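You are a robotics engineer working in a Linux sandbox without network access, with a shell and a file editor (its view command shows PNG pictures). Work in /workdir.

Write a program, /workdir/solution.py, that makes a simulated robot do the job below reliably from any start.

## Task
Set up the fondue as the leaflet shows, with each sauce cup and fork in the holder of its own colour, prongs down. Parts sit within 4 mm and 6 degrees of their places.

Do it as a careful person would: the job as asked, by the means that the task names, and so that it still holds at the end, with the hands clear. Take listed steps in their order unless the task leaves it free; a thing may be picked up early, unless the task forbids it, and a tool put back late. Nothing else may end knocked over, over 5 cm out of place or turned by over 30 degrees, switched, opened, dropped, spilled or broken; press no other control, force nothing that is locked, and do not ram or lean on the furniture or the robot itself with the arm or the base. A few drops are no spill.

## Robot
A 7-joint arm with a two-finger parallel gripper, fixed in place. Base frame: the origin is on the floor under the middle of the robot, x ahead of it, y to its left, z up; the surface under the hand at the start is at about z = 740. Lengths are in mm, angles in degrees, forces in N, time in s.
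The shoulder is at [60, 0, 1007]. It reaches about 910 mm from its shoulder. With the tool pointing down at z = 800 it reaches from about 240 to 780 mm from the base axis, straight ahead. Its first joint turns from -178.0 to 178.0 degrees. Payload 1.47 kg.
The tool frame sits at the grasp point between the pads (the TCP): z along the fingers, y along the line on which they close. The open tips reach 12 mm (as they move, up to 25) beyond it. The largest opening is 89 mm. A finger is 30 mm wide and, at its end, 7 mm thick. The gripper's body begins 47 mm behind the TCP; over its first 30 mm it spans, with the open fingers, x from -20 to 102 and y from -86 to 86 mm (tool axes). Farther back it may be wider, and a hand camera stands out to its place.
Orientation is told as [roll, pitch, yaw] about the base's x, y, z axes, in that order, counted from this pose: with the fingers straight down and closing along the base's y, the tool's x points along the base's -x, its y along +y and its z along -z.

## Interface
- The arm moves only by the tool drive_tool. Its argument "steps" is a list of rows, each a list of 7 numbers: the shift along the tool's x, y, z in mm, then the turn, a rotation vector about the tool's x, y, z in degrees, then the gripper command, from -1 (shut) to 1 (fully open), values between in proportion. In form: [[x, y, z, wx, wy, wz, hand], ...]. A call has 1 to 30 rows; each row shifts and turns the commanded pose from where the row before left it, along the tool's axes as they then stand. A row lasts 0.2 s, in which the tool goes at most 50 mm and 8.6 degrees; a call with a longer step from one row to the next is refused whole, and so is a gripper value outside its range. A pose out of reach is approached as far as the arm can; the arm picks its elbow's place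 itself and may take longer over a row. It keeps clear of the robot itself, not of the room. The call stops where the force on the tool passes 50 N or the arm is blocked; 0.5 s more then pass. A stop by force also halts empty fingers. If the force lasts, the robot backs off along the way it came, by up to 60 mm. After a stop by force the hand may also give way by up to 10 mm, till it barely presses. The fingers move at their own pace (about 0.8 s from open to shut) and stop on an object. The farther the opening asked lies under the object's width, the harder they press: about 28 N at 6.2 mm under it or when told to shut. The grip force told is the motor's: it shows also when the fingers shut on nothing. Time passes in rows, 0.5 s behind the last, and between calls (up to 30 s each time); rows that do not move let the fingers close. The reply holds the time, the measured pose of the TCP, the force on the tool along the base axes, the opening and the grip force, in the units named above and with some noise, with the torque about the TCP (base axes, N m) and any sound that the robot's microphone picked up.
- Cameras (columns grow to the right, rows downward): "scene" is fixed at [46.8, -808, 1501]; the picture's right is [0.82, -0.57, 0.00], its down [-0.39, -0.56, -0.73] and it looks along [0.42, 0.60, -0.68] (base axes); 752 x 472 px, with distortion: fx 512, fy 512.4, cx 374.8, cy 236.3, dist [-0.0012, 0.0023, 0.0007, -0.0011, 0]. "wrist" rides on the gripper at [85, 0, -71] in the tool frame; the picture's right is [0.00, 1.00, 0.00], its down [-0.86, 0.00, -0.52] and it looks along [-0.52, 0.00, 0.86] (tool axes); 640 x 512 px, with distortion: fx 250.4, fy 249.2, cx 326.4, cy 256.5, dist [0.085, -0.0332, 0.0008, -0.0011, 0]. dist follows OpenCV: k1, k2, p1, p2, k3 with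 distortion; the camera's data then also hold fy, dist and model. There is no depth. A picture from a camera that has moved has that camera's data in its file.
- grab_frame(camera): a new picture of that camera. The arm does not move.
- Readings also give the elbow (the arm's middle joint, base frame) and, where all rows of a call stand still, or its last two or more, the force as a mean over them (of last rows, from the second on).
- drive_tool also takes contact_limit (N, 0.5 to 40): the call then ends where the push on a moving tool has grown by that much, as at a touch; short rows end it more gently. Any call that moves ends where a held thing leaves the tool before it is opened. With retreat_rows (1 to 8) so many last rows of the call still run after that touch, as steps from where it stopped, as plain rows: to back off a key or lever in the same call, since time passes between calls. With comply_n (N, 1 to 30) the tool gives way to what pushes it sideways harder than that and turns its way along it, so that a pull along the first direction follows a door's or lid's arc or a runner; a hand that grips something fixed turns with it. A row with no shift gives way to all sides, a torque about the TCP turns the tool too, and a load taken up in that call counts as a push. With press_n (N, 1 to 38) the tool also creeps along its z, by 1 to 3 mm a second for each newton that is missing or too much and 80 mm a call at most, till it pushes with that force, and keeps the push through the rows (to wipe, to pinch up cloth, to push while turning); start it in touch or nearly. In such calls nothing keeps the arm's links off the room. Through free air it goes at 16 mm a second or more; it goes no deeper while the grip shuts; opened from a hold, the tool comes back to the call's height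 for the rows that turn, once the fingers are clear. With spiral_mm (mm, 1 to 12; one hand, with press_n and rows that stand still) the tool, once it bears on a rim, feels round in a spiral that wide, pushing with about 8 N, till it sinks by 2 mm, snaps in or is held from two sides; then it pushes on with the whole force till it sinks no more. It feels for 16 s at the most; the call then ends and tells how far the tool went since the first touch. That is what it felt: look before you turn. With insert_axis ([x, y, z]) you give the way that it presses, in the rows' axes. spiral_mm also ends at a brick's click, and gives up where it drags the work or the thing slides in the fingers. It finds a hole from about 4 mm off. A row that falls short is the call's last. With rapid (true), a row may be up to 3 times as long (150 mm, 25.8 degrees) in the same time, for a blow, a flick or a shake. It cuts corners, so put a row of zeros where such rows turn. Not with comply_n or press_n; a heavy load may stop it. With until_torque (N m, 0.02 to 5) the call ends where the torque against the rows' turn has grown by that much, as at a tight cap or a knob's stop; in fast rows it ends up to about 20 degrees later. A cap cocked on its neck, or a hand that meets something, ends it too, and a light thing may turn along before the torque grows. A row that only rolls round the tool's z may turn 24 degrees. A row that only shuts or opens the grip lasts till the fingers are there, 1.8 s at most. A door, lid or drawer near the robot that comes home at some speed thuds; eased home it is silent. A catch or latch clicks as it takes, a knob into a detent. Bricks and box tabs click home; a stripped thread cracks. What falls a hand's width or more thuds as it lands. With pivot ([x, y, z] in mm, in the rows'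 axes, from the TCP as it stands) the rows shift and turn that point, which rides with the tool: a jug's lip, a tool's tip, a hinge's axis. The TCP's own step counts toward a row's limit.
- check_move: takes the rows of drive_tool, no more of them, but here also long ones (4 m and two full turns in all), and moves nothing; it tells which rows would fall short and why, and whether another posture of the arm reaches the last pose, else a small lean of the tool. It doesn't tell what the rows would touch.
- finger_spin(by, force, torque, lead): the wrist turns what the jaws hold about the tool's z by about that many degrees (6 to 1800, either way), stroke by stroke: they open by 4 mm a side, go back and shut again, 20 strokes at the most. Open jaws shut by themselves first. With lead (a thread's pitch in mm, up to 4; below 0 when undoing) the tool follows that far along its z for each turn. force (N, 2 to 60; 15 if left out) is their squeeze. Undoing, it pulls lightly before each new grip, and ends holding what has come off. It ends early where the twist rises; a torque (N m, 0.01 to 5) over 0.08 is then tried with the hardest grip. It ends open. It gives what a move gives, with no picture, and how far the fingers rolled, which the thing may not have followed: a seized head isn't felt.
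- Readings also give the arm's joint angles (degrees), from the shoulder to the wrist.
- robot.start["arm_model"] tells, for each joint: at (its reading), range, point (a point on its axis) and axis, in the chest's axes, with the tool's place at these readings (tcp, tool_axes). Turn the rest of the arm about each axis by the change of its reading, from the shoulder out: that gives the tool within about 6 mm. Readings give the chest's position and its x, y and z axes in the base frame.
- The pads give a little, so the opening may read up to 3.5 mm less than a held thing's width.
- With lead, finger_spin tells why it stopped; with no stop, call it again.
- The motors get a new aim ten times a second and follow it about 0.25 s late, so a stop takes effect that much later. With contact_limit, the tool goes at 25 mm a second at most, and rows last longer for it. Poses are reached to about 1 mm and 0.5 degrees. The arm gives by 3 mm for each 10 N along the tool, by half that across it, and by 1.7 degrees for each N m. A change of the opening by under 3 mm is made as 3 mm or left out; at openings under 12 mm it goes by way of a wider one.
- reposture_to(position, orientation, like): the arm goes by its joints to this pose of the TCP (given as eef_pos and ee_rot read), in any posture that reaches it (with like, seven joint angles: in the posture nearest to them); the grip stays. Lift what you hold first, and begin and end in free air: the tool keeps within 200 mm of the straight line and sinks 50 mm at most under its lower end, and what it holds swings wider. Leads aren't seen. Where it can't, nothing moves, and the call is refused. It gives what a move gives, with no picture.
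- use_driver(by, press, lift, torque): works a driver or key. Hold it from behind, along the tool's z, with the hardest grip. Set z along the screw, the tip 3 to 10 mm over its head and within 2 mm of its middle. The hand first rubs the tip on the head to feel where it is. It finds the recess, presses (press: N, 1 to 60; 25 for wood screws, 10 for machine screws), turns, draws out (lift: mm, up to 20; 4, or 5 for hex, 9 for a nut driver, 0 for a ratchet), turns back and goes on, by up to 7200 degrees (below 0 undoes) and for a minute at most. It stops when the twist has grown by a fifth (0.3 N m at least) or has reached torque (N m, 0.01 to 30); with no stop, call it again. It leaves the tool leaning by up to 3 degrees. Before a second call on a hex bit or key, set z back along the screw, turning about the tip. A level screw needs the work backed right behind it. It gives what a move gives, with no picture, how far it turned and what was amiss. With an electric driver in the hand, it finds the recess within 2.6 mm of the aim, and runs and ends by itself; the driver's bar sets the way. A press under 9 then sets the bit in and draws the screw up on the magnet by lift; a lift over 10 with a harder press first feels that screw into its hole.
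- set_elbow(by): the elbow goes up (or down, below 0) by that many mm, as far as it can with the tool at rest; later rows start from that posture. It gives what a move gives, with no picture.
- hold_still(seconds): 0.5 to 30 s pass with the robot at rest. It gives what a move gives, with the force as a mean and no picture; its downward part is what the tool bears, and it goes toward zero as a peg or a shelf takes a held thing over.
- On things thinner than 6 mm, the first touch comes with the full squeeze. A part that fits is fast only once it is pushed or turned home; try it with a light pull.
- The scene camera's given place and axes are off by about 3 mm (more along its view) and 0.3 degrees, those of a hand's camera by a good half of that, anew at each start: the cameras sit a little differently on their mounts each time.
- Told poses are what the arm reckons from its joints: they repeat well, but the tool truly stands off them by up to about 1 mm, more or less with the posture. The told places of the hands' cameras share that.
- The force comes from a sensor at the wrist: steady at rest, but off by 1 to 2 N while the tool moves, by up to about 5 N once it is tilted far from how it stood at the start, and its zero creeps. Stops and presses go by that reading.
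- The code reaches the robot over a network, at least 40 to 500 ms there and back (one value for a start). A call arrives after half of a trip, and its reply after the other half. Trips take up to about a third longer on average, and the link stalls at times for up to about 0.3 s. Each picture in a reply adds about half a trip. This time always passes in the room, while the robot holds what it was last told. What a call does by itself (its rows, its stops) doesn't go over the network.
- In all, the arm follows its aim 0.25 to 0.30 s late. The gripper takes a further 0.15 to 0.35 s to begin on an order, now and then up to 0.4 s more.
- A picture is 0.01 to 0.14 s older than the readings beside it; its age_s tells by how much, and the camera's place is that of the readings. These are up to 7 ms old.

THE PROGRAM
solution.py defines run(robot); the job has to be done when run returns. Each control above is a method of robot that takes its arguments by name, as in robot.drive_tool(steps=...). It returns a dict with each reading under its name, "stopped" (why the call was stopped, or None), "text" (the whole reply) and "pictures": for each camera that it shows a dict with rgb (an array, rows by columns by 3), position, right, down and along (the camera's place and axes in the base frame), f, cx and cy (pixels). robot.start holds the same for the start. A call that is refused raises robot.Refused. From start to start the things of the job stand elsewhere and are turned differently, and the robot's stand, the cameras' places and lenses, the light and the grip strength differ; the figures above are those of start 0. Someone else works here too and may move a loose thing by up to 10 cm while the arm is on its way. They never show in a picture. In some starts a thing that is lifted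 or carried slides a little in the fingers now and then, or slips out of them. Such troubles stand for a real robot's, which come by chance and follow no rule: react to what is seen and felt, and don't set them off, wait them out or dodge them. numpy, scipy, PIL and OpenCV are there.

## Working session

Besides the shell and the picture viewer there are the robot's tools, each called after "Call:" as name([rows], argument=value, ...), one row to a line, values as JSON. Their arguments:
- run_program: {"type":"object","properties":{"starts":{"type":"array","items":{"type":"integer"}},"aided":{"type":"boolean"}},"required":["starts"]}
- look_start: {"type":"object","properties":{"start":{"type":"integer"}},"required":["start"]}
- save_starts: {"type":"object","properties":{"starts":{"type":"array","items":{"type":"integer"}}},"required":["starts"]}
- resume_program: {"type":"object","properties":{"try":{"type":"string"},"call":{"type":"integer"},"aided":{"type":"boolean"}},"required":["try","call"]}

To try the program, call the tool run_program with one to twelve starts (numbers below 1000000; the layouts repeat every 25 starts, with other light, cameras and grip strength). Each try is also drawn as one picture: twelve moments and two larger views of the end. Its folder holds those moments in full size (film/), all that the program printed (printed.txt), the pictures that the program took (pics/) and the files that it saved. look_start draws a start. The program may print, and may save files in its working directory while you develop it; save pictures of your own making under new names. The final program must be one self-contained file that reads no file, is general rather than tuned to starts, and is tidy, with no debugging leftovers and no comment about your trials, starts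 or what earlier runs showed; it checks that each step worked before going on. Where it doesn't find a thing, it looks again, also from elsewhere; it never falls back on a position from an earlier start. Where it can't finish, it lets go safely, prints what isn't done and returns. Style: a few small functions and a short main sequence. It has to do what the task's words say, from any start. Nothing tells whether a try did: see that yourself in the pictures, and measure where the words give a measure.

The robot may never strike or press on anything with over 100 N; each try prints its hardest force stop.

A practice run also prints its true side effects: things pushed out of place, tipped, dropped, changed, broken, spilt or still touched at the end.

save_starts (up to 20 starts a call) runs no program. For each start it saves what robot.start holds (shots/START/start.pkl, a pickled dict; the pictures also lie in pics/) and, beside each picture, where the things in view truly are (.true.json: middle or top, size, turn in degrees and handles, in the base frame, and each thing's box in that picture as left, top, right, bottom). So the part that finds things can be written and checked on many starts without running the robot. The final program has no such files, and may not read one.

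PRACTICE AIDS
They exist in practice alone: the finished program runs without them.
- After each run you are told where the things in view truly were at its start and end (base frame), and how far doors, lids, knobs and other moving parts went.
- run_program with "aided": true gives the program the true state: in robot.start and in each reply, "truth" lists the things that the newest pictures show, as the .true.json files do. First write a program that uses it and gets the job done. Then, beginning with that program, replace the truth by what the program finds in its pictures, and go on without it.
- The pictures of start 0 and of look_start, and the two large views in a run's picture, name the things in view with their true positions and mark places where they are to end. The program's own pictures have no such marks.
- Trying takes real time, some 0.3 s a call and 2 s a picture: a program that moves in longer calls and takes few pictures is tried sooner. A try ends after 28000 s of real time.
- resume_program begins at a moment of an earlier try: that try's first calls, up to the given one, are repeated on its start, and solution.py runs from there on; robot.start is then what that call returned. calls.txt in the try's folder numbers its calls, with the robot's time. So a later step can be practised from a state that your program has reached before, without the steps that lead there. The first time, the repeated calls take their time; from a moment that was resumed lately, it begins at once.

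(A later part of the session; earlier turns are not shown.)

View /workdir/v/a.png

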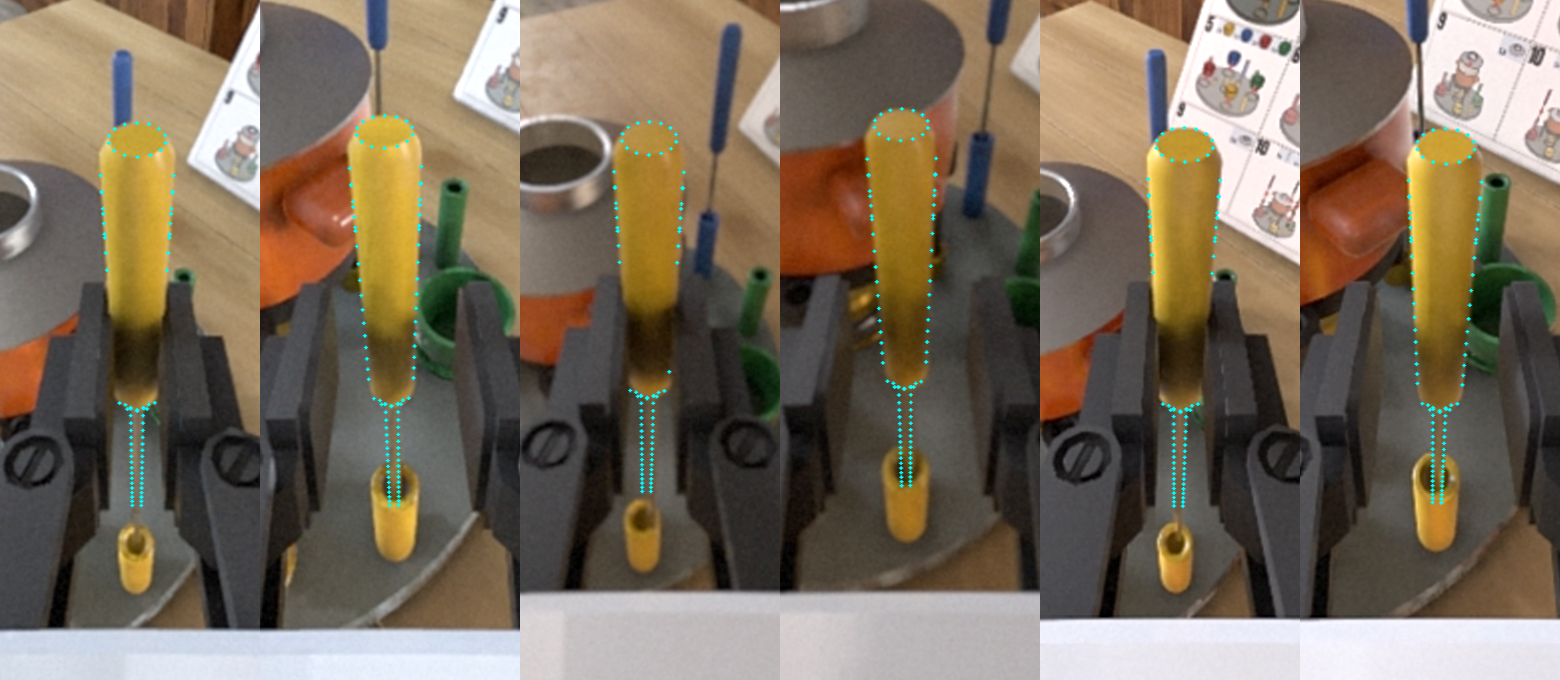

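```bash
cd /workdir && ls && wc -l src/*.py && cat src/g_job.py
```

```text
__pycache__
bal.py
bias.py
body.py
body_survey.py
build.sh
cage.py
cal.py
cal2.py
cal3.py
col.py
creep.py
crops.py
dev.py
drift.py
drops.py
dv.py
ed.py
endcheck.py
ends.py
exp_613.py
exp_a.py
exp_bal.py
exp_cage.py
exp_common.py
exp_drop.py
exp_elbow.py
exp_end.txt
exp_fork.py
exp_press.py
exp_right.py
exp_shallow.py
exp_topple.py
exp_wall.py
fd.py
feel.py
feels.py
geo.py
inh.py
inh2.py
inh3.py
j6.py
kin.py
l.py
lastpics.py
lib0.py
m0.npy
m1.py
m2.py
meas.py
mkexp.sh
mkrestore.py
mont.py
off.py
pics
pics.py
restore.py
runs
shots
solution.py
src
src_v1
src_v2a
src_v2b
src_v3a
src_v3b
src_v4a
src_v4b
src_v4c
src_v5
src_v6
stand.py
start0
story.sh
summ.py
sways.py
t1.py
t10.py
t11.py
t12.out
t12.py
t13.py
t14.py
t15.py
t16.py
t17.py
t18.py
t19.py
t2.py
t20.py
t21.py
t22.py
t23.py
t24.py
t25.py
t26.py
t27.py
t28.pkl
t28.py
t29.py
t3.py
t30.py
t31.py
t32.py
t33.py
t34.py
t35.py
t36.py
t4.py
t5.py
t6.py
t7.py
t8.py
t9.py
v
   81 src/a_base.py
  181 src/b_shapes.py
  121 src/c_arm.py
  295 src/d_vision.py
   60 src/dbg.py
  132 src/e_bench.py
  188 src/f_plan.py
  476 src/g_job.py
 1534 total


# ---------------------------------------------------------------- finding things

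PLAIN, SURE, LIKELY = 0.33, 0.24, 0.08  # scores of a sighting
MOUNT = np.array([1.5, 1.5, 2.5, 0.2, 0.2, 0.2])  # how far the camera may sit off its told place
# Camera stations: place in the slab's frame, heading and tilt of the hand.
OVER_SLAB = [(10, 70, 270, 270, 15), (70, 0, 270, 180, 15), (10, -70, 270, 90, 15)]
OVER_TABLE = [(40, 200, 370, 110, 15), (80, 330, 370, 200, 15), (20, -260, 370, 250, 15), (70, -350, 370, 170, 15)]
OVER_RIM = [(0, 480, 400, 250, 10), (180, 280, 400, 190, 30), (-40, 100, 420, 100, 10), (-40, -100, 420, 260, 10),
            (180, -280, 400, 170, 30), (0, -480, 400, 110, 10)]


def look_from(bench, frame, x, y, z, heading, tilt):
    """A view from a station given in a frame, or from as near to it as the arm gets."""
    tool = frame @ shift(x, y, z) @ turn(z=heading) @ turn(y=tilt) @ DOWN @ shift(*-bench.optics.place[:3, 3])
    inward = np.sign(500 - np.hypot(*tool[:2, 3])) * np.array(polar(1, bearing(tool[:3, 3])))
    tools = (shift(*inward * distance) @ tool for distance in range(0, 400, 25))
    with suppress(Trouble):
        travel(bench, *islice((tool for tool in tools if bench.arm.chain.posture(tool) is not None), 5))
    return bench.look()


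def look_around(bench, point, height=290):
    """Views of a point from the robot's side and from both flanks."""
    frame = shift(*point[:2], min(point[2], TABLE + 120) + height) @ turn(z=bearing(point))
    return [look_from(bench, frame, *station) for station in ((-20, 80, 0, 250, 15), (30, 0, 0, 180, 18), (-20, -80, 0, 110, 15))]


def supported(bench, thing, pose):
    """Whether the thing at this pose neither sinks into the table or the slab nor floats."""
    points = put(pose, thing.shape.bulk)
    x, y, z = put(inv(bench.slab.pose), points).T
    height = (z - SLAB_TOP * (np.hypot(x, y) < 138)).min()
    return height > -4 and (height < 4 or KDTree(bench.obstacles(without=thing)).query(points)[0].min() < 9)


def locate(bench, thing, views, middle, reach, fallen=False):
    """The best pose and its score for the thing as it is laid out, or also as it may have fallen."""
    shape, rests = thing.shape, [shift(z=TABLE) @ (np.eye(4) if thing.rest is None else thing.rest)]
    taken = np.array([[0, 0, 0], *(other.middle() for other in bench.known(without=thing))])
    DUMP(bench, thing, views, middle, reach) if fallen else 0  # DBG
    for view in views:
        view.hide(bench.bulk(without=thing), -6)
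    rests += [shift(z=TABLE + height) @ rest for rest in shape.rests() for height in (0, SLAB_TOP) if fallen]
    found = [(1.15, *best_of(shape, views, search_level(shape, views, rest, middle, reach), FLAT, taken)) for rest in rests]
    if fallen:
        found += [(1, *best_of(shape, views, search_fallen(shape, views, middle, reach), FREE, taken))]
        found += [(1.15, *settle(shape, views, thing.pose, FREE / 3))] if thing.pose is not None else []
        found = [(favour * (1 if supported(bench, thing, pose) else 0.6), pose, score) for favour, pose, score in found]
    pose, score = max(((pose, favour * score) for favour, pose, score in found), key=last)
    log("  spot", thing.name, len(views), reach, [round(float(f[0] * f[2]), 2) for f in found], ERR(thing, pose))  # DBG
    DRAW(views[-1], thing, pose)  # DBG
    return pose @ turn(z=bearing(pose[2, :2])) if thing.period == 15 and lean(pose) > 5 else pose, score


def spot(bench, thing, views, middle, reach):
    """Searches the views for the thing as it is laid out; tells whether it was found."""
    pose, score = locate(bench, thing, views, middle, reach)
    if score > SURE:
        thing.pose, thing.berth = pose, None if thing.mount is None else put(pose, thing.mount)
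    return score > SURE


def find(bench, part):
    """Looks for the part around where it was, then all over the table. A doubtful sighting gets a closer look."""
    bench.arm.set_opening(89)
    middle = bench.slab.middle() if part.pose is None else part.middle()
    views, found = look_around(bench, middle), []
    for stations, reach in (([], 170), (OVER_TABLE, 800), (OVER_RIM, 800)):
        views += [look_from(bench, bench.slab.pose, *station) for station in stations]
        pose, score = locate(bench, part, views, middle, reach, fallen=True)
        if stations or score < PLAIN:
            near = put(pose, part.shape.middle())
            pose, score = locate(bench, part, look_around(bench, near, 250), near, 80, fallen=True)
        found.append((pose, score, score / (1 + (gap(pose, shift(*middle)) / 450) ** 2)))
        if score > SURE:
            break
    pose, score, _ = max(found, key=last)
    if score < 2 * LIKELY:
        raise Trouble(f"the {part.name} is nowhere to be seen")
    part.pose = pose


def find_slab(bench):
    """Finds the slab; gives the views used."""
    scene = bench.robot.start["pictures"]["scene"]
    middle = np.array(scene["position"]) + np.array(scene["along"]) * (TABLE - scene["position"][2]) / scene["along"][2]
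    views = []
    for aside in (0, 25, -25):
        views.append(look_from(bench, shift(z=TABLE) @ turn(z=bearing(middle) + aside), 560, 0, 400, 180, 18))
        if spot(bench, bench.slab, views, middle, 500):
            return views
    raise Trouble("the slab is nowhere to be seen")


def balance_colours(bench, views):
    """Takes the camera's colour cast from the grey stone of the slab."""
    bare = put(bench.slab.pose, np.r_[circle(SLAB_TOP, 88, count=60), circle(SLAB_TOP, 46, count=30)])
    stone = np.median(np.vstack([view.image[view.cells(view.pixels(bare)[0])] for view in views]), 0)
    bench.optics.balance = stone.mean() / stone


def calibrate(bench, views):
    """Fits the slab's pose together with the camera's true place on the hand, from several first guesses of that."""
    slab, optics, found = bench.slab, bench.optics, []
    for optics.error in motions(RANDOM.normal(0, np.linspace(0, 1.5, 24)[:, None] * MOUNT)):
        pose, agreement = fit(slab.shape, views, slab.pose, (*FLAT, *MOUNT), reaches=(8, 6, 4, 3, 2))
        found.append((pose, optics.error, agreement))
    pose, optics.error, _ = max(found, key=last)
    slab.pose = fit(slab.shape, views, pose, (*FLAT, *MOUNT), reaches=(2, 2, 1.5))[0]


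def survey(bench):
    """Finds everything on the table, and how the camera truly sits on the hand."""
    slab, (leaflet, bowl) = bench.slab, bench.others
    unwind(bench)
    views = find_slab(bench)
    balance_colours(bench, views[-1:])
    views += [look_from(bench, slab.pose, *station) for station in OVER_TABLE]
    if not spot(bench, leaflet, views, slab.pose[:3, 3], 600):
        views += [look_from(bench, slab.pose, *station) for station in OVER_RIM]
        spot(bench, leaflet, views, slab.pose[:3, 3], 600)
    close = [views[0]] + [look_from(bench, slab.pose, *station) for station in OVER_SLAB]
    views += close[1:]
    close[0].free = close[0].hand
    calibrate(bench, close)
    log("SLAB", ERR(slab, slab.pose), bench.optics.error[:3, 3], rotvec(bench.optics.error))  # DBG
    balance_colours(bench, close[1:])
    for stations in ([], [], OVER_RIM, []):
        unseen = [part for part in bench.parts if part.pose is None]
        views += [look_from(bench, slab.pose, *station) for station in stations if unseen]
        for thing in sorted(unseen, key=lambda part: -len(part.shape.bulk)) + [bowl] * (bowl.pose is None):
            spot(bench, thing, views, slab.pose[:3, 3], 750)
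    legs = [part for part in bench.parts if part.name == "iron leg" and part.pose is not None]
    for leg in legs:
        leg.berth = put(shift(*leg.pose[:3, 3]) @ turn(z=bearing(legs[0].middle() - legs[-1].middle())), leg.mount)
    for part in bench.parts:
        if part.pose is None:
            find(bench, part)


def refit(bench, thing, views, spread, frame=None):
    """The thing's pose near the noted one in the views, or None if it does not show there."""
    for view in views:
        view.hide(bench.bulk(without=thing))
    pose, score = settle(thing.shape, views, thing.pose, np.array(spread), frame)
    if thing is not bench.held or lean(pose) > 45:
        pose, score = or_double(thing.shape, views, pose, score, 1.15, np.array(spread), frame)
    log("  refit", thing.name, score, "moved", (pose - thing.pose)[:3, 3], rotvec(pose @ inv(thing.pose)), ERR(thing, pose))  # DBG
    DRAW(view, thing, pose)  # DBG
    return pose if score > LIKELY else None


def look_over(bench):
    """Views of the slab. As it may have been pushed, its noted pose follows them, and so do those of the seated parts."""
    slab, views = bench.slab, look_around(bench, bench.slab.middle())
    pose = refit(bench, slab, views, (10, 10, 0, 0, 0, 3))
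    if pose is not None:
        log("NOTE slab follows", (pose - slab.pose)[:3, 3]) if gap(pose, slab.pose) > 2 else 0  # DBG
        for thing in [*(part for part in bench.parts if part.done), slab]:
            thing.pose = pose @ inv(slab.pose) @ thing.pose
    return views


def look_ahead(bench, part):
    """Looks down on the way between the slab and the part, and notes where loose things have been moved to."""
    middle = 0.75 * part.middle() + 0.25 * bench.slab.middle()
    view = look_from(bench, shift(*middle[:2], TABLE) @ turn(z=bearing(middle)), 20, 0, 350, 180, 20)
    for thing in [*missing(bench), *bench.others[1:]]:
        if thing.pose is not None and thing.mount is None and gap(thing.pose, bench.slab.pose) > 160:
            view.hide(bench.bulk(without=thing))
            shown = view.shows(*view.pixels(put(thing.pose, thing.shape.coats[0][1]))).mean()
            log("  ahead", thing.name, shown, likeness(thing.shape, [view], thing.pose), ERR(thing, thing.pose))  # DBG
            if shown > 0.5 and likeness(thing.shape, [view], thing.pose) < 0.25:
                spot(bench, thing, [view], thing.middle(), 130)


# ---------------------------------------------------------------- the steps

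# Where a seat is felt for: how far from where it shows, and in which direction from the camera's side.
FEELING = [(0.5, 180), *((1.7, angle) for angle in (180, 0, 240, 60, 120, 300)),
           *((3.4, angle) for angle in (180, 0, 225, 45, 135, 315, 90, 270)), (5.5, 180), (5.5, 0)]


def shove(bench, part):
    """Pushes a part that leaves no room for the fingers to a freer place."""
    options = sorted(shoves(bench, part), key=first)[:12]
    bench.arm.set_opening(0)
    _, start, end = options[travel(bench, *(option[1] for option in options))]
    log("NOTE shove", start[:3, 3], end[:3, 3])  # DBG
    if lower(bench.arm, start) < 2:
        bench.arm.slide(end, 5, contact_limit=5)
        part.pose = shift(*(bench.arm.aim - start)[:3, 3]) @ part.pose
    rise_clear(bench)


def approach(bench, part):
    """Brings the open hand over the part, as last seen from there; gives the grip."""
    for _ in range(5):
        grip = choose_grip(bench, part)
        if grip is None:
            shove(bench, part)
            raise Trouble(f"there was no room to grip the {part.name}")
        planned = part.pose
        bench.arm.set_opening(part.width + part.spare)
        travel(bench, planned @ grip)
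        spin = 3 if part.period > 15 or lean(planned) > 20 else 0
        pose = refit(bench, part, [bench.look()], (part.stray, part.stray, 0.7, 0, 0, spin))
        if pose is None:
            find(bench, part)
            continue
        part.pose = pose
        if gap(planned @ grip, pose @ grip) < 6:
            return grip
    raise Trouble(f"the {part.name} does not stay in sight")


def lower(arm, tool, beyond=0):
    """Goes level to above the tool pose, then down to it or beyond till a touch; gives the height left above it."""
    arm.slide(shift(z=arm.aim[2, 3] - tool[2, 3]) @ tool)
    arm.slide(shift(z=-beyond) @ tool, 3 if beyond else 5, contact_limit=4 if beyond else 5)
    return arm.pose[2, 3] - tool[2, 3]


def take(bench, part):
    grip = approach(bench, part)
    if lower(bench.arm, part.pose @ grip) > 3:
        raise Trouble(f"the fingers met something beside the {part.name}")
    bench.arm.set_opening(0)
    bench.held, bench.from_table = part, abs(part.pose[2, 3] - TABLE) < 2
    bench.grip = bench.first_grip = inv(part.pose) @ bench.arm.pose
    check_hold(bench)


def draw_out(bench):
    """Lifts the held part straight up till the fingers would be clear of it had it stayed behind, and sees that it came along."""
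    arm = bench.arm
    arm.lift(bench.ground().rise(put(arm.aim, hand_points(arm.opening)), 10) + 6)
    rise_clear(bench)
    check_hold(bench)
    measure(bench, bench.look())


def holding(bench):
    return bench.held is not None and abs(bench.arm.opening - bench.held.width) < 3


def check_hold(bench):
    if not holding(bench):
        raise Trouble(f"the {bench.held.name} is not in the fingers")


def slid(bench):
    """How far the held part seems to have slid down since it was taken."""
    return max(0, (bench.arm.aim @ (inv(bench.first_grip) - inv(bench.grip)))[2, 3])


def measure(bench, view):
    """Sees how the held part lies in the fingers, in which it may have slid down."""
    part, slides = bench.held, np.r_[0, np.arange(30) - slid(bench)]
    poses = np.array([shift(z=-slide) for slide in slides]) @ view.tool @ inv(bench.grip)
    view.hide(bench.bulk(without=part))
    part.pose = poses[np.argmax(rating(part.shape, [view], poses) - 0.06 * (slides != 0))]
    log("NOTE slid", part.name, (poses[0] - part.pose)[2, 3], ERR(part, part.pose)) if (poses[0] - part.pose)[2, 3] else 0  # DBG
    play = CROSS_PLAY if abs(bench.grip[2, 2]) < 0.6 else part.play
    for _ in range(3):
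        before, pose = part.pose, refit(bench, part, [view], play, view.tool @ shift(z=12))
        part.pose = before if pose is None else pose
        if gap(before, part.pose) < 4:
            break
    if bench.from_table:  # it was taken at a known height and cannot slide up: it only seems to be nearer
        nearer, sight = max(0, inv(inv(view.tool) @ part.pose @ bench.first_grip)[2, 3]), part.middle() - view.told[:3, 3]
        part.pose = shift(*nearer * sight / (sight @ view.tool[:3, 2])) @ part.pose
        log("  nearer", nearer, ERR(part, part.pose))  # DBG
    bench.grip = inv(part.pose) @ view.tool


def slab_drift(bench, view):
    """The small shift with which the slab shows from here."""
    pose = refit(bench, bench.slab, [view], (1.2, 1.2, 0.5, 0, 0, 0.3))
    return np.eye(4) if pose is None else pose @ inv(bench.slab.pose)


def walled_in(arm):
    """Whether the held fork, just off the bottom, meets a wall to both sides: beside its tube it stands as low as in it."""
    bottom, raised, walls = arm.aim, shift(z=4) @ arm.aim, 0
    for side in (-15, 15):
        arm.slide(raised)
        arm.slide(raised @ shift(y=side), 1.2, contact_limit=2)
        walls += bool(arm.stopped)
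        log("  wall", bool(arm.stopped), (inv(raised) @ arm.pose)[1, 3], arm.opening)  # DBG
    arm.follow([raised, raised, bottom])
    return walls == 2


def insert(bench, part):
    """Carries the held part to its seat and feels it in."""
    arm, ground = bench.arm, bench.ground(without=part)
    seats = [seat for _, seat in sorted(turns(bench, ground, part, bench.slab.pose @ part.seat, bench.grip), key=first)[:6]]
    if not seats:
        raise Trouble(f"the {part.name} has to be laid down and taken anew")
    seat = seats[travel(bench, *(seat @ bench.grip for seat in seats))]
    for count, (distance, angle) in enumerate(FEELING):
        check_hold(bench)
        if count % 4 < 2:
            view = bench.look()
            measure(bench, view)
            drift = slab_drift(bench, view)
        tool = drift @ seat @ bench.grip
        height = lower(arm, shift(*polar(distance, angle + bearing(tool[:3, 1]) + 90)) @ tool, part.depth + 4 + slid(bench))
        log("  feel", part.name, count, bool(arm.stopped), height)  # DBG
        check_hold(bench)
        if arm.stopped and height > part.depth + 0.1 * count:
            arm.lift(7)
        elif not arm.stopped or part.tippy and not walled_in(arm):
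            rise_clear(bench)
        else:
            bench.grip = shift(z=min(height + 1, 0)) @ bench.grip
            return
    raise Trouble(f"the {part.name} does not go into its seat")


def sway(bench, fork, foot, room):
    """Opens the fingers by the room; gives how far the fork's top then tips along them and towards one of them."""
    bench.arm.set_opening(fork.width + room)
    bench.arm.wait(1.5)
    fork.pose = foot
    pose = refit(bench, fork, [bench.look()], (0.3, 0.3, 0.3, 1.2, 2, 0), foot)
    log("  sway", *((0, 0) if pose is None else put(inv(foot) @ pose, [0, 0, 200])[:2]), room)  # DBG
    return (0, 0) if pose is None else put(inv(foot) @ pose, [0, 0, 200])[:2]


def balance(bench, fork):
    """Lets the fork go between barely open fingers, and takes and rights it again as long as it tips."""
    arm = bench.arm
    foot = arm.aim @ inv(bench.grip)
    for _ in range(20):
        along, aside = sway(bench, fork, foot, 5.5)
        if abs(along) < 3.5 and abs(aside) < 2.4:
            along, aside = sway(bench, fork, foot, 18)
            if np.hypot(along, aside) < 3.7:
                return
        arm.slide(foot @ turn(y=np.degrees(along / 200)) @ bench.grip, 3)
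        arm.set_opening(0)
        check_hold(bench)
        foot = foot @ turn(0.15 * np.sign(aside) * (abs(along) < 3.5), -0.25 * np.sign(along) * (abs(along) > 2))
        arm.slide(foot @ bench.grip, 3)


def release(bench):
    """Opens the fingers and takes the hand up, clear of everything."""
    arm, part = bench.arm, bench.held
    part.pose, bench.held = arm.pose @ inv(bench.grip), None
    arm.set_opening(part.width + max(part.spare - 4, 6))
    rise_clear(bench)


def at_seat(bench, part, play=None):
    """Whether the part's noted pose is in its seat, with its middle off by less than the play."""
    error = inv(bench.slab.pose @ part.seat) @ part.pose
    aside = np.hypot(*put(error, part.shape.middle())[:2])
    spin = wrap(bearing(error[:3, 0]), 180) * (part.period == 180)
    level = abs(error[2, 3]) < 2.4 + part.depth / 4 and lean(error) < part.slant
    return level and abs(spin) < 4.5 and aside < (play or part.tolerance)


def confirm(bench, part, views):
    """Notes whether the part shows in its seat."""
    pose = refit(bench, part, views, (2.2, 2.2, 1, 2.2, 2.2, 1) if part.tippy else (1.2, 1.2, 1, 1.5, 1.5, 1))
    part.pose = part.pose if pose is None else pose
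    log("  confirm", part.name, (inv(bench.slab.pose @ part.seat) @ part.pose)[:3, 3], lean(part.pose), "TRUE", SEATERR(bench, part))  # DBG
    log("NOTE doubt", part.name) if pose is None or not at_seat(bench, part) else 0  # DBG
    part.done = pose is not None and at_seat(bench, part)


def set_aside(bench):
    """Takes the held part down onto a free piece of the table."""
    part, ground, crowd = bench.held, bench.ground(without=bench.held), bench.obstacles(without=bench.held)[:, :2]
    spots = put(bench.slab.pose, lattice(range(-90, 91, 30), range(-420, 421, 30), [0]))
    spots = sorted(spots, key=lambda at: gap(shift(*at), bench.arm.aim) / 20 - min(np.hypot(*(crowd - at[:2]).T).min(), 150))
    grip = shift(z=8) @ laid_down(part, bench.grip) @ bench.grip
    places = (place for at in spots for _, place in islice(turns(bench, ground, part, shift(*at), grip, 30), 3))
    tools = [place @ grip for place in islice(places, 18)]
    lower(bench.arm, tools[travel(bench, *tools)], 16 + slid(bench))


def let_go(bench):
    """Sets down what is still in the fingers, and takes the hand up."""
    try:
        if holding(bench):
            set_aside(bench)
    except (Trouble, bench.robot.Refused):
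        if holding(bench):
            bench.arm.slide(shift(z=TABLE - bench.arm.aim[2, 3]) @ bench.arm.aim, 4, contact_limit=4)
    if bench.held is not None:
        release(bench)
    rise_clear(bench)


def recover(bench, part):
    """Frees the hand and finds out how things stand after a mishap."""
    let_go(bench)
    look_over(bench)
    find(bench, part)
    part.done = at_seat(bench, part)


def centre(bench, part):
    """The stand may sway in its sockets: pushes the pot back by the held guard, and on by as much as the stand gives."""
    aside = (bench.slab.pose @ part.seat - part.pose)[:2, 3]
    log("NOTE centre", aside)  # DBG
    bench.arm.slide(shift(*aside + 3.5 * unit(aside)) @ bench.arm.aim, 1, contact_limit=5)
    part.tolerance += 0.4  # so that a small error of the camera does not lead to endless pushes


def transfer(bench, part):
    look_ahead(bench, part)
    take(bench, part)
    if part.name == "splash guard" and at_seat(bench, part, 7):
        centre(bench, part)
    else:
        draw_out(bench)
        insert(bench, part)
    if part.tippy:
        balance(bench, part)
    release(bench)
    confirm(bench, part, [bench.look()])


def install(bench, part):
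    """Puts one part into its seat, starting over where something goes wrong."""
    for attempt in range(12):
        log("PART", part.name)  # DBG
        try:
            if attempt or part.tried:
                recover(bench, part)
            if not part.done:
                transfer(bench, part)
        except (Trouble, bench.robot.Refused) as trouble:
            print(f"{part.name}: {trouble}")
            log("TROUBLE", trouble)  # DBG
        if part.done:
            return
    raise Trouble(f"the {part.name} could not be seated")


def inspect(bench):
    """Lets things settle, and checks that the parts which nothing covers are still in their seats."""
    log("PART", "inspect")  # DBG
    bench.arm.wait(20)
    views = look_over(bench)
    for part in bench.parts:
        if part.name.endswith(("sauce cup", "guard", "fork")):
            confirm(bench, part, views)


def missing(bench):
    return [part for part in bench.parts if not part.done]


def run(robot):
    bench = Bench(robot)
    try:
        survey(bench)
        for _ in range(6):
            if missing(bench):
                for part in missing(bench):
                    install(bench, part)
                inspect(bench)
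    except (Trouble, robot.Refused) as trouble:
        print(f"Stopped: {trouble}")
    let_go(bench)
    bench.arm.lift(80)
    FINISH(bench)  # DBG
    print("Not done: " + ", ".join(part.name for part in missing(bench)) if missing(bench) else "The fondue is set up.")
```

```bash
cd /workdir && cat src/a_base.py src/b_shapes.py src/c_arm.py
```

```text
"""Sets up the fondue as its leaflet shows. Lengths are in mm, angles in degrees, poses are 4x4."""
from contextlib import suppress
from dataclasses import dataclass
from itertools import islice, product
from operator import itemgetter

import cv2
import numpy as np
from scipy.spatial import KDTree
from scipy.spatial.transform import Rotation

TABLE = 740.0
first, last = itemgetter(0), itemgetter(-1)


class Trouble(Exception):
    """A step did not go as planned."""


# ---------------------------------------------------------------- geometry

def shift(x=0.0, y=0.0, z=0.0):
    pose = np.eye(4)
    pose[:3, 3] = x, y, z
    return pose


def turn(x=0.0, y=0.0, z=0.0):
    pose = np.eye(4)
    pose[:3, :3] = cv2.Rodrigues(np.radians([x, y, z], dtype=float))[0]
    return pose


def inv(pose):
    return np.linalg.inv(pose)


def put(pose, points):
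    """Points given in a frame, as they lie when that frame has this pose (or each of several)."""
    moved = np.asarray(points, float) @ np.swapaxes(pose[..., :3, :3], -1, -2)
    return moved + (pose[:3, 3] if pose.ndim == 2 else pose[:, None, :3, 3])


def unit(vectors):
    return vectors / np.maximum(np.linalg.norm(vectors, axis=-1, keepdims=True), 1e-9)


def rotvec(pose):
    return Rotation.from_matrix(pose[:3, :3]).as_rotvec(degrees=True)


def polar(radius, angle):
    return radius * np.cos(np.radians(angle)), radius * np.sin(np.radians(angle))


def bearing(vector):
    return np.degrees(np.arctan2(vector[1], vector[0]))


def wrap(angle, period=360):
    return (angle + period / 2) % period - period / 2


def gap(a, b):
    return np.linalg.norm(a[:3, 3] - b[:3, 3])


def lean(pose):
    return np.degrees(np.arccos(np.clip(pose[..., 2, 2], -1, 1)))


def circle(z, radius, at=(0, 0), count=24):
    x, y = polar(radius, np.arange(count) * 360 / count)
    return np.c_[x + at[0], y + at[1], np.full(count, z)]


def lattice(xs, ys, zs):
    return np.stack(np.meshgrid(xs, ys, zs, indexing="ij"), -1).reshape(-1, 3).astype(float)


DOWN = turn(y=180)


# ---------------------------------------------------------------- what things look like

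# hue and its tolerance, least and most saturation, least and most brightness (1 is the picture's median)
COLOURS = {"blue": (222, 30, 0.25, 2, 0.1, 9), "green": (120, 50, 0.2, 2, 0.1, 9), "red": (1, 10, 0.4, 2, 0.1, 9),
           "orange": (15, 9, 0.35, 2, 0.4, 9), "yellow": (42, 10, 0.6, 2, 0.2, 9), "brass": (39, 13, 0.58, 2, 0.2, 9),
           "stone": (0, 999, -1, 0.27, 0.25, 9), "steel": (0, 999, -1, 0.27, 0.25, 9), "white": (0, 999, -1, 0.24, 0.7, 9),
           "iron": (0, 999, -1, 0.68, -1, 0.65), "slim iron": (0, 999, -1, 0.68, -1, 0.75), "gel": (200, 18.5, 0.15, 2, 0.3, 9)}


class Shape:
    """Edges, colours and bulk of a thing in its own frame, whose z points up from the middle of its foot."""

    def __init__(self, doubles=(), most_lean=180):
        self.edges, self.walls, self.bulk, self.coats = np.zeros((0, 12)), np.zeros((0, 6)), np.zeros((0, 3)), []
        self.doubles = doubles  # poses in which it looks nearly the same
        self.most_lean = most_lean  # it does not come to rest leaning by more

    def rims(self, z, *radii, at=(0, 0), up=1, out=0):
        """Adds circular edges between a face that looks up (1) or down (-1) and a wall that looks out (1) or in (-1)."""
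        for radius in radii:
            points = circle(z, radius, at, int(12 + radius / 2))
            outward = unit(points - [*at, z])
            faces = np.c_[np.tile([0, 0, up], (len(points), 1)), 0.4 * out * outward]
            self.edges = np.r_[self.edges, np.c_[points, np.cross([0, 0, 1], outward), faces]]
        return self

    def turned(self, *profile, at=(0, 0)):
        """Adds a round wall through the given (z, radius) pairs."""
        for (z0, r0), (z1, r1) in zip(profile, profile[1:]):
            count = int(np.hypot(z1 - z0, r1 - r0) / 6) + 2
            for z, radius in np.linspace((z0, r0), (z1, r1), count):
                self.solid(circle(z, radius, at, int(radius) + 2))
            for z, radius in np.linspace((z0, r0), (z1, r1), count + 2)[1:-1]:
                self.walls = np.r_[self.walls, [[*at, z, radius, (r1 - r0) / (z1 - z0), side] for side in (-1, 1)]]
        return self

    def border(self, *corners):
        for a, b in zip(np.array(corners), np.array(corners[1:])):
            points = np.linspace(a, b, int(np.sqrt(np.linalg.norm(b - a))) + 2)[1:-1]
            self.edges = np.r_[self.edges, np.c_[points, np.tile([*unit(b - a), 0, 0, 1, 0, 0, -1], (len(points), 1))]]
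        return self

    def solid(self, points):
        self.bulk = np.r_[self.bulk, points]
        return self

    def coat(self, colour, inside, outside, weight=1.0, up=0):
        """Adds points that show the colour (with up, only from above), and points around them that do not."""
        self.coats.append((colour, np.vstack(inside), np.vstack(outside), up, weight))
        return self

    def middle(self):
        return np.array([0, 0, self.bulk[:, 2].max() / 2])

    def resting(self, tilt, spin=0):
        """The pose in which it touches a level surface at height zero, tilted so, with its middle over the origin."""
        pose = turn(y=-tilt) @ turn(z=spin) @ shift(*-self.middle())
        return shift(z=-put(pose, self.bulk)[:, 2].min()) @ pose

    def rests(self):
        """How it may come to rest: upright, on its side or upside down."""
        side = min(map(self.resting, range(86, 99, 2)), key=lambda pose: put(pose, self.middle())[2])
        return [pose for pose in (np.eye(4), side, self.resting(180)) if lean(pose) <= self.most_lean]

    def outline(self, eyes):
        """For each eye: points and directions of the edges and silhouettes, and which of them face it."""
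        sight = unit(eyes[:, None] - self.edges[:, :3])
        facing = np.maximum(*(np.einsum("ijk,jk->ij", sight, face) for face in np.hsplit(self.edges[:, 6:], 2))) > 0.06
        x, y, z, radius, slope, side = self.walls.T
        ahead, aside, height = eyes[:, :1] - x, eyes[:, 1:2] - y, eyes[:, 2:] - z
        cosine = (radius + slope * height) / np.hypot(ahead, aside)
        angle = np.arctan2(aside, ahead) + side * np.arccos(np.clip(cosine, -1, 1))
        c, s = np.cos(angle), np.sin(angle)
        walls = np.stack(np.broadcast_arrays(x + radius * c, y + radius * s, z, slope * c, slope * s, 1), -1)
        lines = np.concatenate([np.tile(self.edges[:, :6], (len(eyes), 1, 1)), walls], 1)
        return lines[..., :3], lines[..., 3:], np.c_[facing, abs(cosine) < 0.9]


def end_for_end(length):
    return shift(z=length) @ turn(x=180)


SLAB_TOP = 18
SOCKETS = [polar(65, angle) for angle in (0, 120, 240)]
HOLDERS = {"yellow": polar(111, -135), "blue": polar(111, 45), "red": polar(111, 135), "green": polar(111, -45)}
TUBES = {"blue": polar(126, 15), "yellow": polar(126, -100), "red": polar(126, 100), "green": polar(126, -15)}


def slab_shape():
    shape = Shape().rims(16, 144.6).rims(18.5, 30, 33.1).solid(circle(14, 143, count=120))
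    for at in SOCKETS:
        shape.turned((18, 10), (39, 10), at=at).rims(39, 6.1, 10, at=at)
    for colour, at in HOLDERS.items():
        shape.solid(circle(21, 26, at)).rims(22.5, 23.3, 28, at=at)
        shape.coat(colour, [circle(22, 25.5, at, 8)], [circle(18, 14, at, 6)])
    for colour, at in TUBES.items():
        shape.turned((18, 8.3), (87, 8.3), at=at).rims(86.7, 4.8, 8.3, at=at)
        shape.coat(colour, [lattice([at[0]], [at[1]], range(25, 90, 15))], [circle(18, 24, at, 3)])
    return shape.coat("stone", [circle(18, 85, count=9)], [circle(0, 165, count=12)])


def burner_shape():
    shape = Shape().turned((1, 29), (17, 29)).rims(17.4, 29.1, out=1).rims(16.6, 22.8).rims(0.6, 28.9, up=-1, out=1)
    return shape.coat("steel", [circle(15, 26, count=12), circle(6, 12, count=6)], [circle(z, 45, count=7) for z in (-4, 22)])


def tin_shape():
    shape = Shape([end_for_end(32)]).turned((0, 21.9), (31, 21.9)).solid(circle(33, 16)).solid(circle(33, 8))
    shape.rims(0.6, 21.7, up=-1, out=1).rims(30.9, 21.8, out=1).rims(32.9, 19.15)
    shape.coat("blue", [circle(32, 15, count=9), circle(5, 17, count=9)], [circle(z, 41, count=7) for z in (-6, 38)])
    return shape.coat("gel", [circle(33, 14, count=9)], [circle(38, 41, count=7)], up=1)


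def crown_shape():
    shape = Shape([end_for_end(17)]).turned((0, 27), (13, 27)).solid(circle(17, 22)).solid(circle(17, 14))
    shape.rims(0.7, 26.9, up=-1, out=1).rims(17, 24.95).rims(17, 10.7, out=-1).rims(0, 23.3, up=-1)
    around = [circle(-6, 45, count=7), circle(23, 45, count=7), circle(21, 4, count=2)]
    return shape.coat("brass", [circle(14, 22, count=9), circle(4, 24, count=7)], around)


def cup_shape(colour):
    shape = Shape().turned((8, 25), (35, 27.7)).rims(35.6, 27.9, out=1).rims(35.6, 24.7).rims(4.7, 24, up=-1, out=1)
    shape.rims(0.3, 22, up=-1, out=-1).solid(circle(0, 22))
    return shape.coat(colour, [circle(33, 24, count=12), circle(8, 18, count=6)], [circle(z, 47, count=7) for z in (-6, 42)])


def leg_shape():
    shape = Shape([end_for_end(105)], most_lean=130).turned((0, 5.7), (91, 5.7)).turned((94, 3.7), (103, 3.7))
    shape.turned((1, 5.7), (12, 5.7)).turned((95, 3.7), (104, 3.7)).rims(105, 2.3, out=1).rims(0.4, 5.8, up=-1, out=1)
    return shape.coat("slim iron", [lattice([0], [0], range(20, 101, 10))], [lattice([-11, 11], [-11, 11], [30, 60, 90, 120])])


def ring_shape():
    shape = Shape([turn(z=angle) for angle in range(-60, 60, 2) if abs(angle) > 4], most_lean=95).turned((1, 55.8), (15, 55.8))
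    shape.solid(circle(15, 48, count=48)).rims(15.6, 47.1, 55.75).rims(1.4, 55.9, up=-1, out=1).rims(0.8, 47.2, up=-1, out=-1)
    for at in SOCKETS:
        shape.turned((1, 11.5), (15, 11.5), at=at).rims(15, 5.1, 11.5, at=at)
    between_eyes = put(turn(z=60), circle(8, 71, count=3))
    shape.coat("iron", [circle(8, 51.5, count=18)], [circle(8, 33, count=9), put(turn(z=20), between_eyes), between_eyes])
    return shape.coat("iron", [circle(12, 71, count=3)], [between_eyes])


def pot_shape():
    shape = Shape([turn(z=angle) for angle in range(-90, 90, 2) if abs(angle) > 4]).turned((12, 60), (73, 61))
    shape.solid(circle(0, 46, count=48)).rims(74, 61.9, out=1).rims(74, 57.7).rims(11, 60, up=-1, out=1)
    for side in (-1, 1):
        shape.border((64 * side, -15.3, 63), (85.5 * side, -15.3, 63), (85.5 * side, 15.3, 63), (64 * side, 15.3, 63))
        shape.solid(lattice(np.arange(66, 87, 6.5) * side, range(-15, 16, 6), [54, 63]))
    shape.coat("orange", [circle(72, 60, count=18)], [circle(74, 45, count=9), circle(40, 100, count=9)])
    return shape.coat("orange", [lattice([-80, -68, 68, 80], [-10, 10], [63])], [lattice([-80, 80], [-24, 24], [63])])


def guard_shape():
    shape = Shape().turned((6.7, 64), (20, 27.5), (31, 27.5)).solid(circle(0, 55, count=48))
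    shape.rims(6.7, 64.05, out=1).rims(31.1, 24.95)
    return shape.coat("steel", [circle(9, 57, count=12), circle(17, 38, count=6)], [circle(5, 76, count=12)])


def fork_shape(colour):
    shape = Shape([end_for_end(356)], most_lean=130).solid(lattice([0], [0], range(0, 35, 4)))
    shape.turned((35, 1.8), (133, 1.8)).turned((138, 5.9), (215, 5.9)).turned((195, 5.9), (217, 5.9))
    shape.rims(220, 4.4, out=1).rims(138.5, 5.9, up=-1, out=1).rims(135, 4, up=-1, out=1)
    shape.coat(colour, [lattice([0], [0], range(139, 218, 6))],
               [lattice([0], [-14, 0, 14], [126, 229]), lattice([0], [-14, 14], [150, 177, 204])])
    return shape.coat("stone", [lattice([0], [0], range(40, 130, 9))], [lattice([0], [0], range(230, 320, 9))], 0.25)


def leaflet_shape():
    tilted = shift(z=4) @ turn(y=-60)
    shape = Shape().border(*put(tilted, [(300, -210, 0), (0, -210, 0), (0, 210, 0), (300, 210, 0), (300, -210, 0)]))
    shape.solid(put(tilted, lattice(range(0, 301, 10), range(-210, 211, 10), [0])))
    inside = [lattice([6], range(-180, 181, 40), [0]), lattice(range(10, 200, 40), [-203, 203], [0])]
    outside = [lattice([-14], range(-180, 181, 40), [0]), lattice(range(0, 30, 10), [-225, 225], [0])]
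    return shape.coat("white", [put(tilted, np.vstack(inside))], [put(tilted, np.vstack(outside))])


def bowl_shape():
    shape = Shape().turned((0, 25), (34, 37.5)).rims(34, 37.5).solid(lattice(*[range(-18, 19, 6)] * 2, [50]))
    return shape.coat("white", [circle(30, 11, count=9)], [circle(34, 35, count=9), circle(10, 60, count=9)])


# ---------------------------------------------------------------- the arm

class Chain:
    """Kinematics of the arm."""

    def __init__(self, start):
        model, chest = start["arm_model"], np.array(start["chest position"])
        self.zero = np.array(model["at"])
        self.low, self.high = np.array(model["range"]).T + [[8, 8, 8, 33, 8, 8, 15], [-8, -8, -8, -6, -8, -8, -15]]
        self.points, self.axes = np.array(model["point"]) + chest, unit(np.array(model["axis"]))
        self.tool = shift(*(chest + model["tcp"]))
        self.tool[:3, :3] = Rotation.from_matrix(np.array(model["tool_axes"]).T).as_matrix()
        self.wrist = put(inv(self.tool), self.points[5])

    def forward(self, joints):
        """The tool's pose, and a point and the direction of each joint's axis."""
        turns = Rotation.from_rotvec(self.axes * (joints - self.zero)[:, None], degrees=True).as_matrix()
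        pose, points, axes = np.eye(4), np.zeros((7, 3)), np.zeros((7, 3))
        for i, (matrix, point) in enumerate(zip(turns, self.points)):
            points[i], axes[i] = put(pose, point), pose[:3, :3] @ self.axes[i]
            pose[:3, 3] += pose[:3, :3] @ (point - matrix @ point)
            pose[:3, :3] = pose[:3, :3] @ matrix
        return pose @ self.tool, points, axes

    def solve(self, goal, joints, upright=0.0):
        """Joint angles near the given ones that reach the goal well inside their ranges, or None."""
        low, high = np.minimum(self.low, joints - 1), np.maximum(self.high, joints + 1)
        for step in range(30):
            pose, points, axes = self.forward(joints)
            error = np.r_[goal[:3, 3] - pose[:3, 3], 300 * np.radians(rotvec(goal @ inv(pose)))]
            if np.linalg.norm(error) < 1 and (abs(upright * joints[2]) < 2 or step > 20):
                return joints
            jacobian = np.r_[np.cross(axes, pose[:3, 3] - points).T, 300 * axes.T]
            inverse = jacobian.T @ np.linalg.inv(jacobian @ jacobian.T + 25 * np.eye(6))
            pull = np.radians([0, 0, -upright * joints[2] * (step < 20), 0, 0, 0, 0])
            change = np.degrees(inverse @ (error - jacobian @ pull) + pull)
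            joints = np.clip(joints + change * 25 / max(25, abs(change).max()), low, high)
        return None

    def posture(self, goal):
        """Joint angles that reach the goal with the elbow up, or None."""
        azimuth = bearing(goal[:3, 3] - self.points[0])
        roll = np.clip(wrap(azimuth - bearing(goal[:3, 1]) - 90), -160, 160)
        return self.solve(goal, np.array([azimuth, 15, 0, 100, 0, 65, roll]), 0.7)


def blend(a, b, share):
    pose = turn(*(share * rotvec(b @ inv(a)))) @ a
    pose[:3, 3] = a[:3, 3] + share * (b[:3, 3] - a[:3, 3])
    return pose


def between(a, b, step=40.0, angle=7.5):
    """Poses on the straight way from a to b."""
    count = int(np.ceil(max(1, gap(a, b) / step, np.linalg.norm(rotvec(b @ inv(a))) / angle)))
    return [blend(a, b, (index + 1) / count) for index in range(count)]


class Arm:
    """Drives the tool through poses in the base frame and keeps the latest readings."""

    def __init__(self, robot):
        self.robot, self.chain, self.grip = robot, Chain(robot.start), 1.0
        self.read(robot.start)
        self.aim = self.pose

    def read(self, reply):
        self.pose = shift(*reply["eef_pos"])
        self.pose[:3, :3] = Rotation.from_euler("xyz", reply["ee_rot"], degrees=True).as_matrix() @ DOWN[:3, :3]
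        self.joints, self.opening = np.array(reply["joint angles"]), reply["opening"]
        self.stopped = reply["stopped"]
        log("   read", reply["time_s"], self.pose[:3, 3], reply["ft_force"], self.opening, self.joints.round(), (self.stopped or "")[:70], SOUND(reply))  # DBG

    def follow(self, poses, **options):
        """Runs through the poses, one row each; tells whether the tool got to the last one."""
        for done in range(0, len(poses), 30):
            rows = []
            for pose in poses[done:done + 30]:
                step, self.aim = inv(self.aim) @ pose, pose
                rows.append([*map(float, step[:3, 3]), *map(float, rotvec(step)), self.grip])
            self.read(self.robot.drive_tool(steps=rows, **options))
            log("   off", len(rows), (self.pose - self.aim)[:3, 3], rotvec(self.pose @ inv(self.aim)))  # DBG
            if self.stopped or gap(self.aim, self.pose) > 6:
                self.aim = self.pose
                return False
        self.aim = blend(self.aim, self.pose, 0.6)
        return True

    def slide(self, goal, step=30.0, **options):
        return self.follow(between(self.aim, goal, step), **options)

    def lift(self, height):
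        return height == 0 or self.slide(shift(z=height) @ self.aim, 12.0 if height < 60 else 25.0)

    def swing(self, goal):
        """Goes by the joints to the goal, into the posture with the elbow up; tells whether there was such a way."""
        angles = Rotation.from_matrix(goal[:3, :3] @ DOWN[:3, :3]).as_euler("xyz", degrees=True)
        like = self.chain.posture(goal)
        try:
            self.read(self.robot.reposture_to(position=goal[:3, 3].tolist(), orientation=angles.tolist(), like=like.tolist()))
        except self.robot.Refused:
            log("NOTE refused", self.joints)  # DBG
            return False
        self.aim = goal if gap(goal, self.pose) < 3 else self.pose
        return True

    def raise_elbow(self):
        """Brings the elbow back up if it has drifted to the side."""
        if abs(self.joints[2]) > 30:
            with suppress(self.robot.Refused):
                self.read(self.robot.set_elbow(by=300))
            log("  elbow", self.joints.round())  # DBG

    def wait(self, seconds):
        self.read(self.robot.hold_still(seconds=seconds))

    def set_opening(self, width):
        self.grip = float(np.clip(width / 44.5 - 1, -1, 1))
        self.read(self.robot.drive_tool(steps=[[0, 0, 0, 0, 0, 0, self.grip]]))
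```

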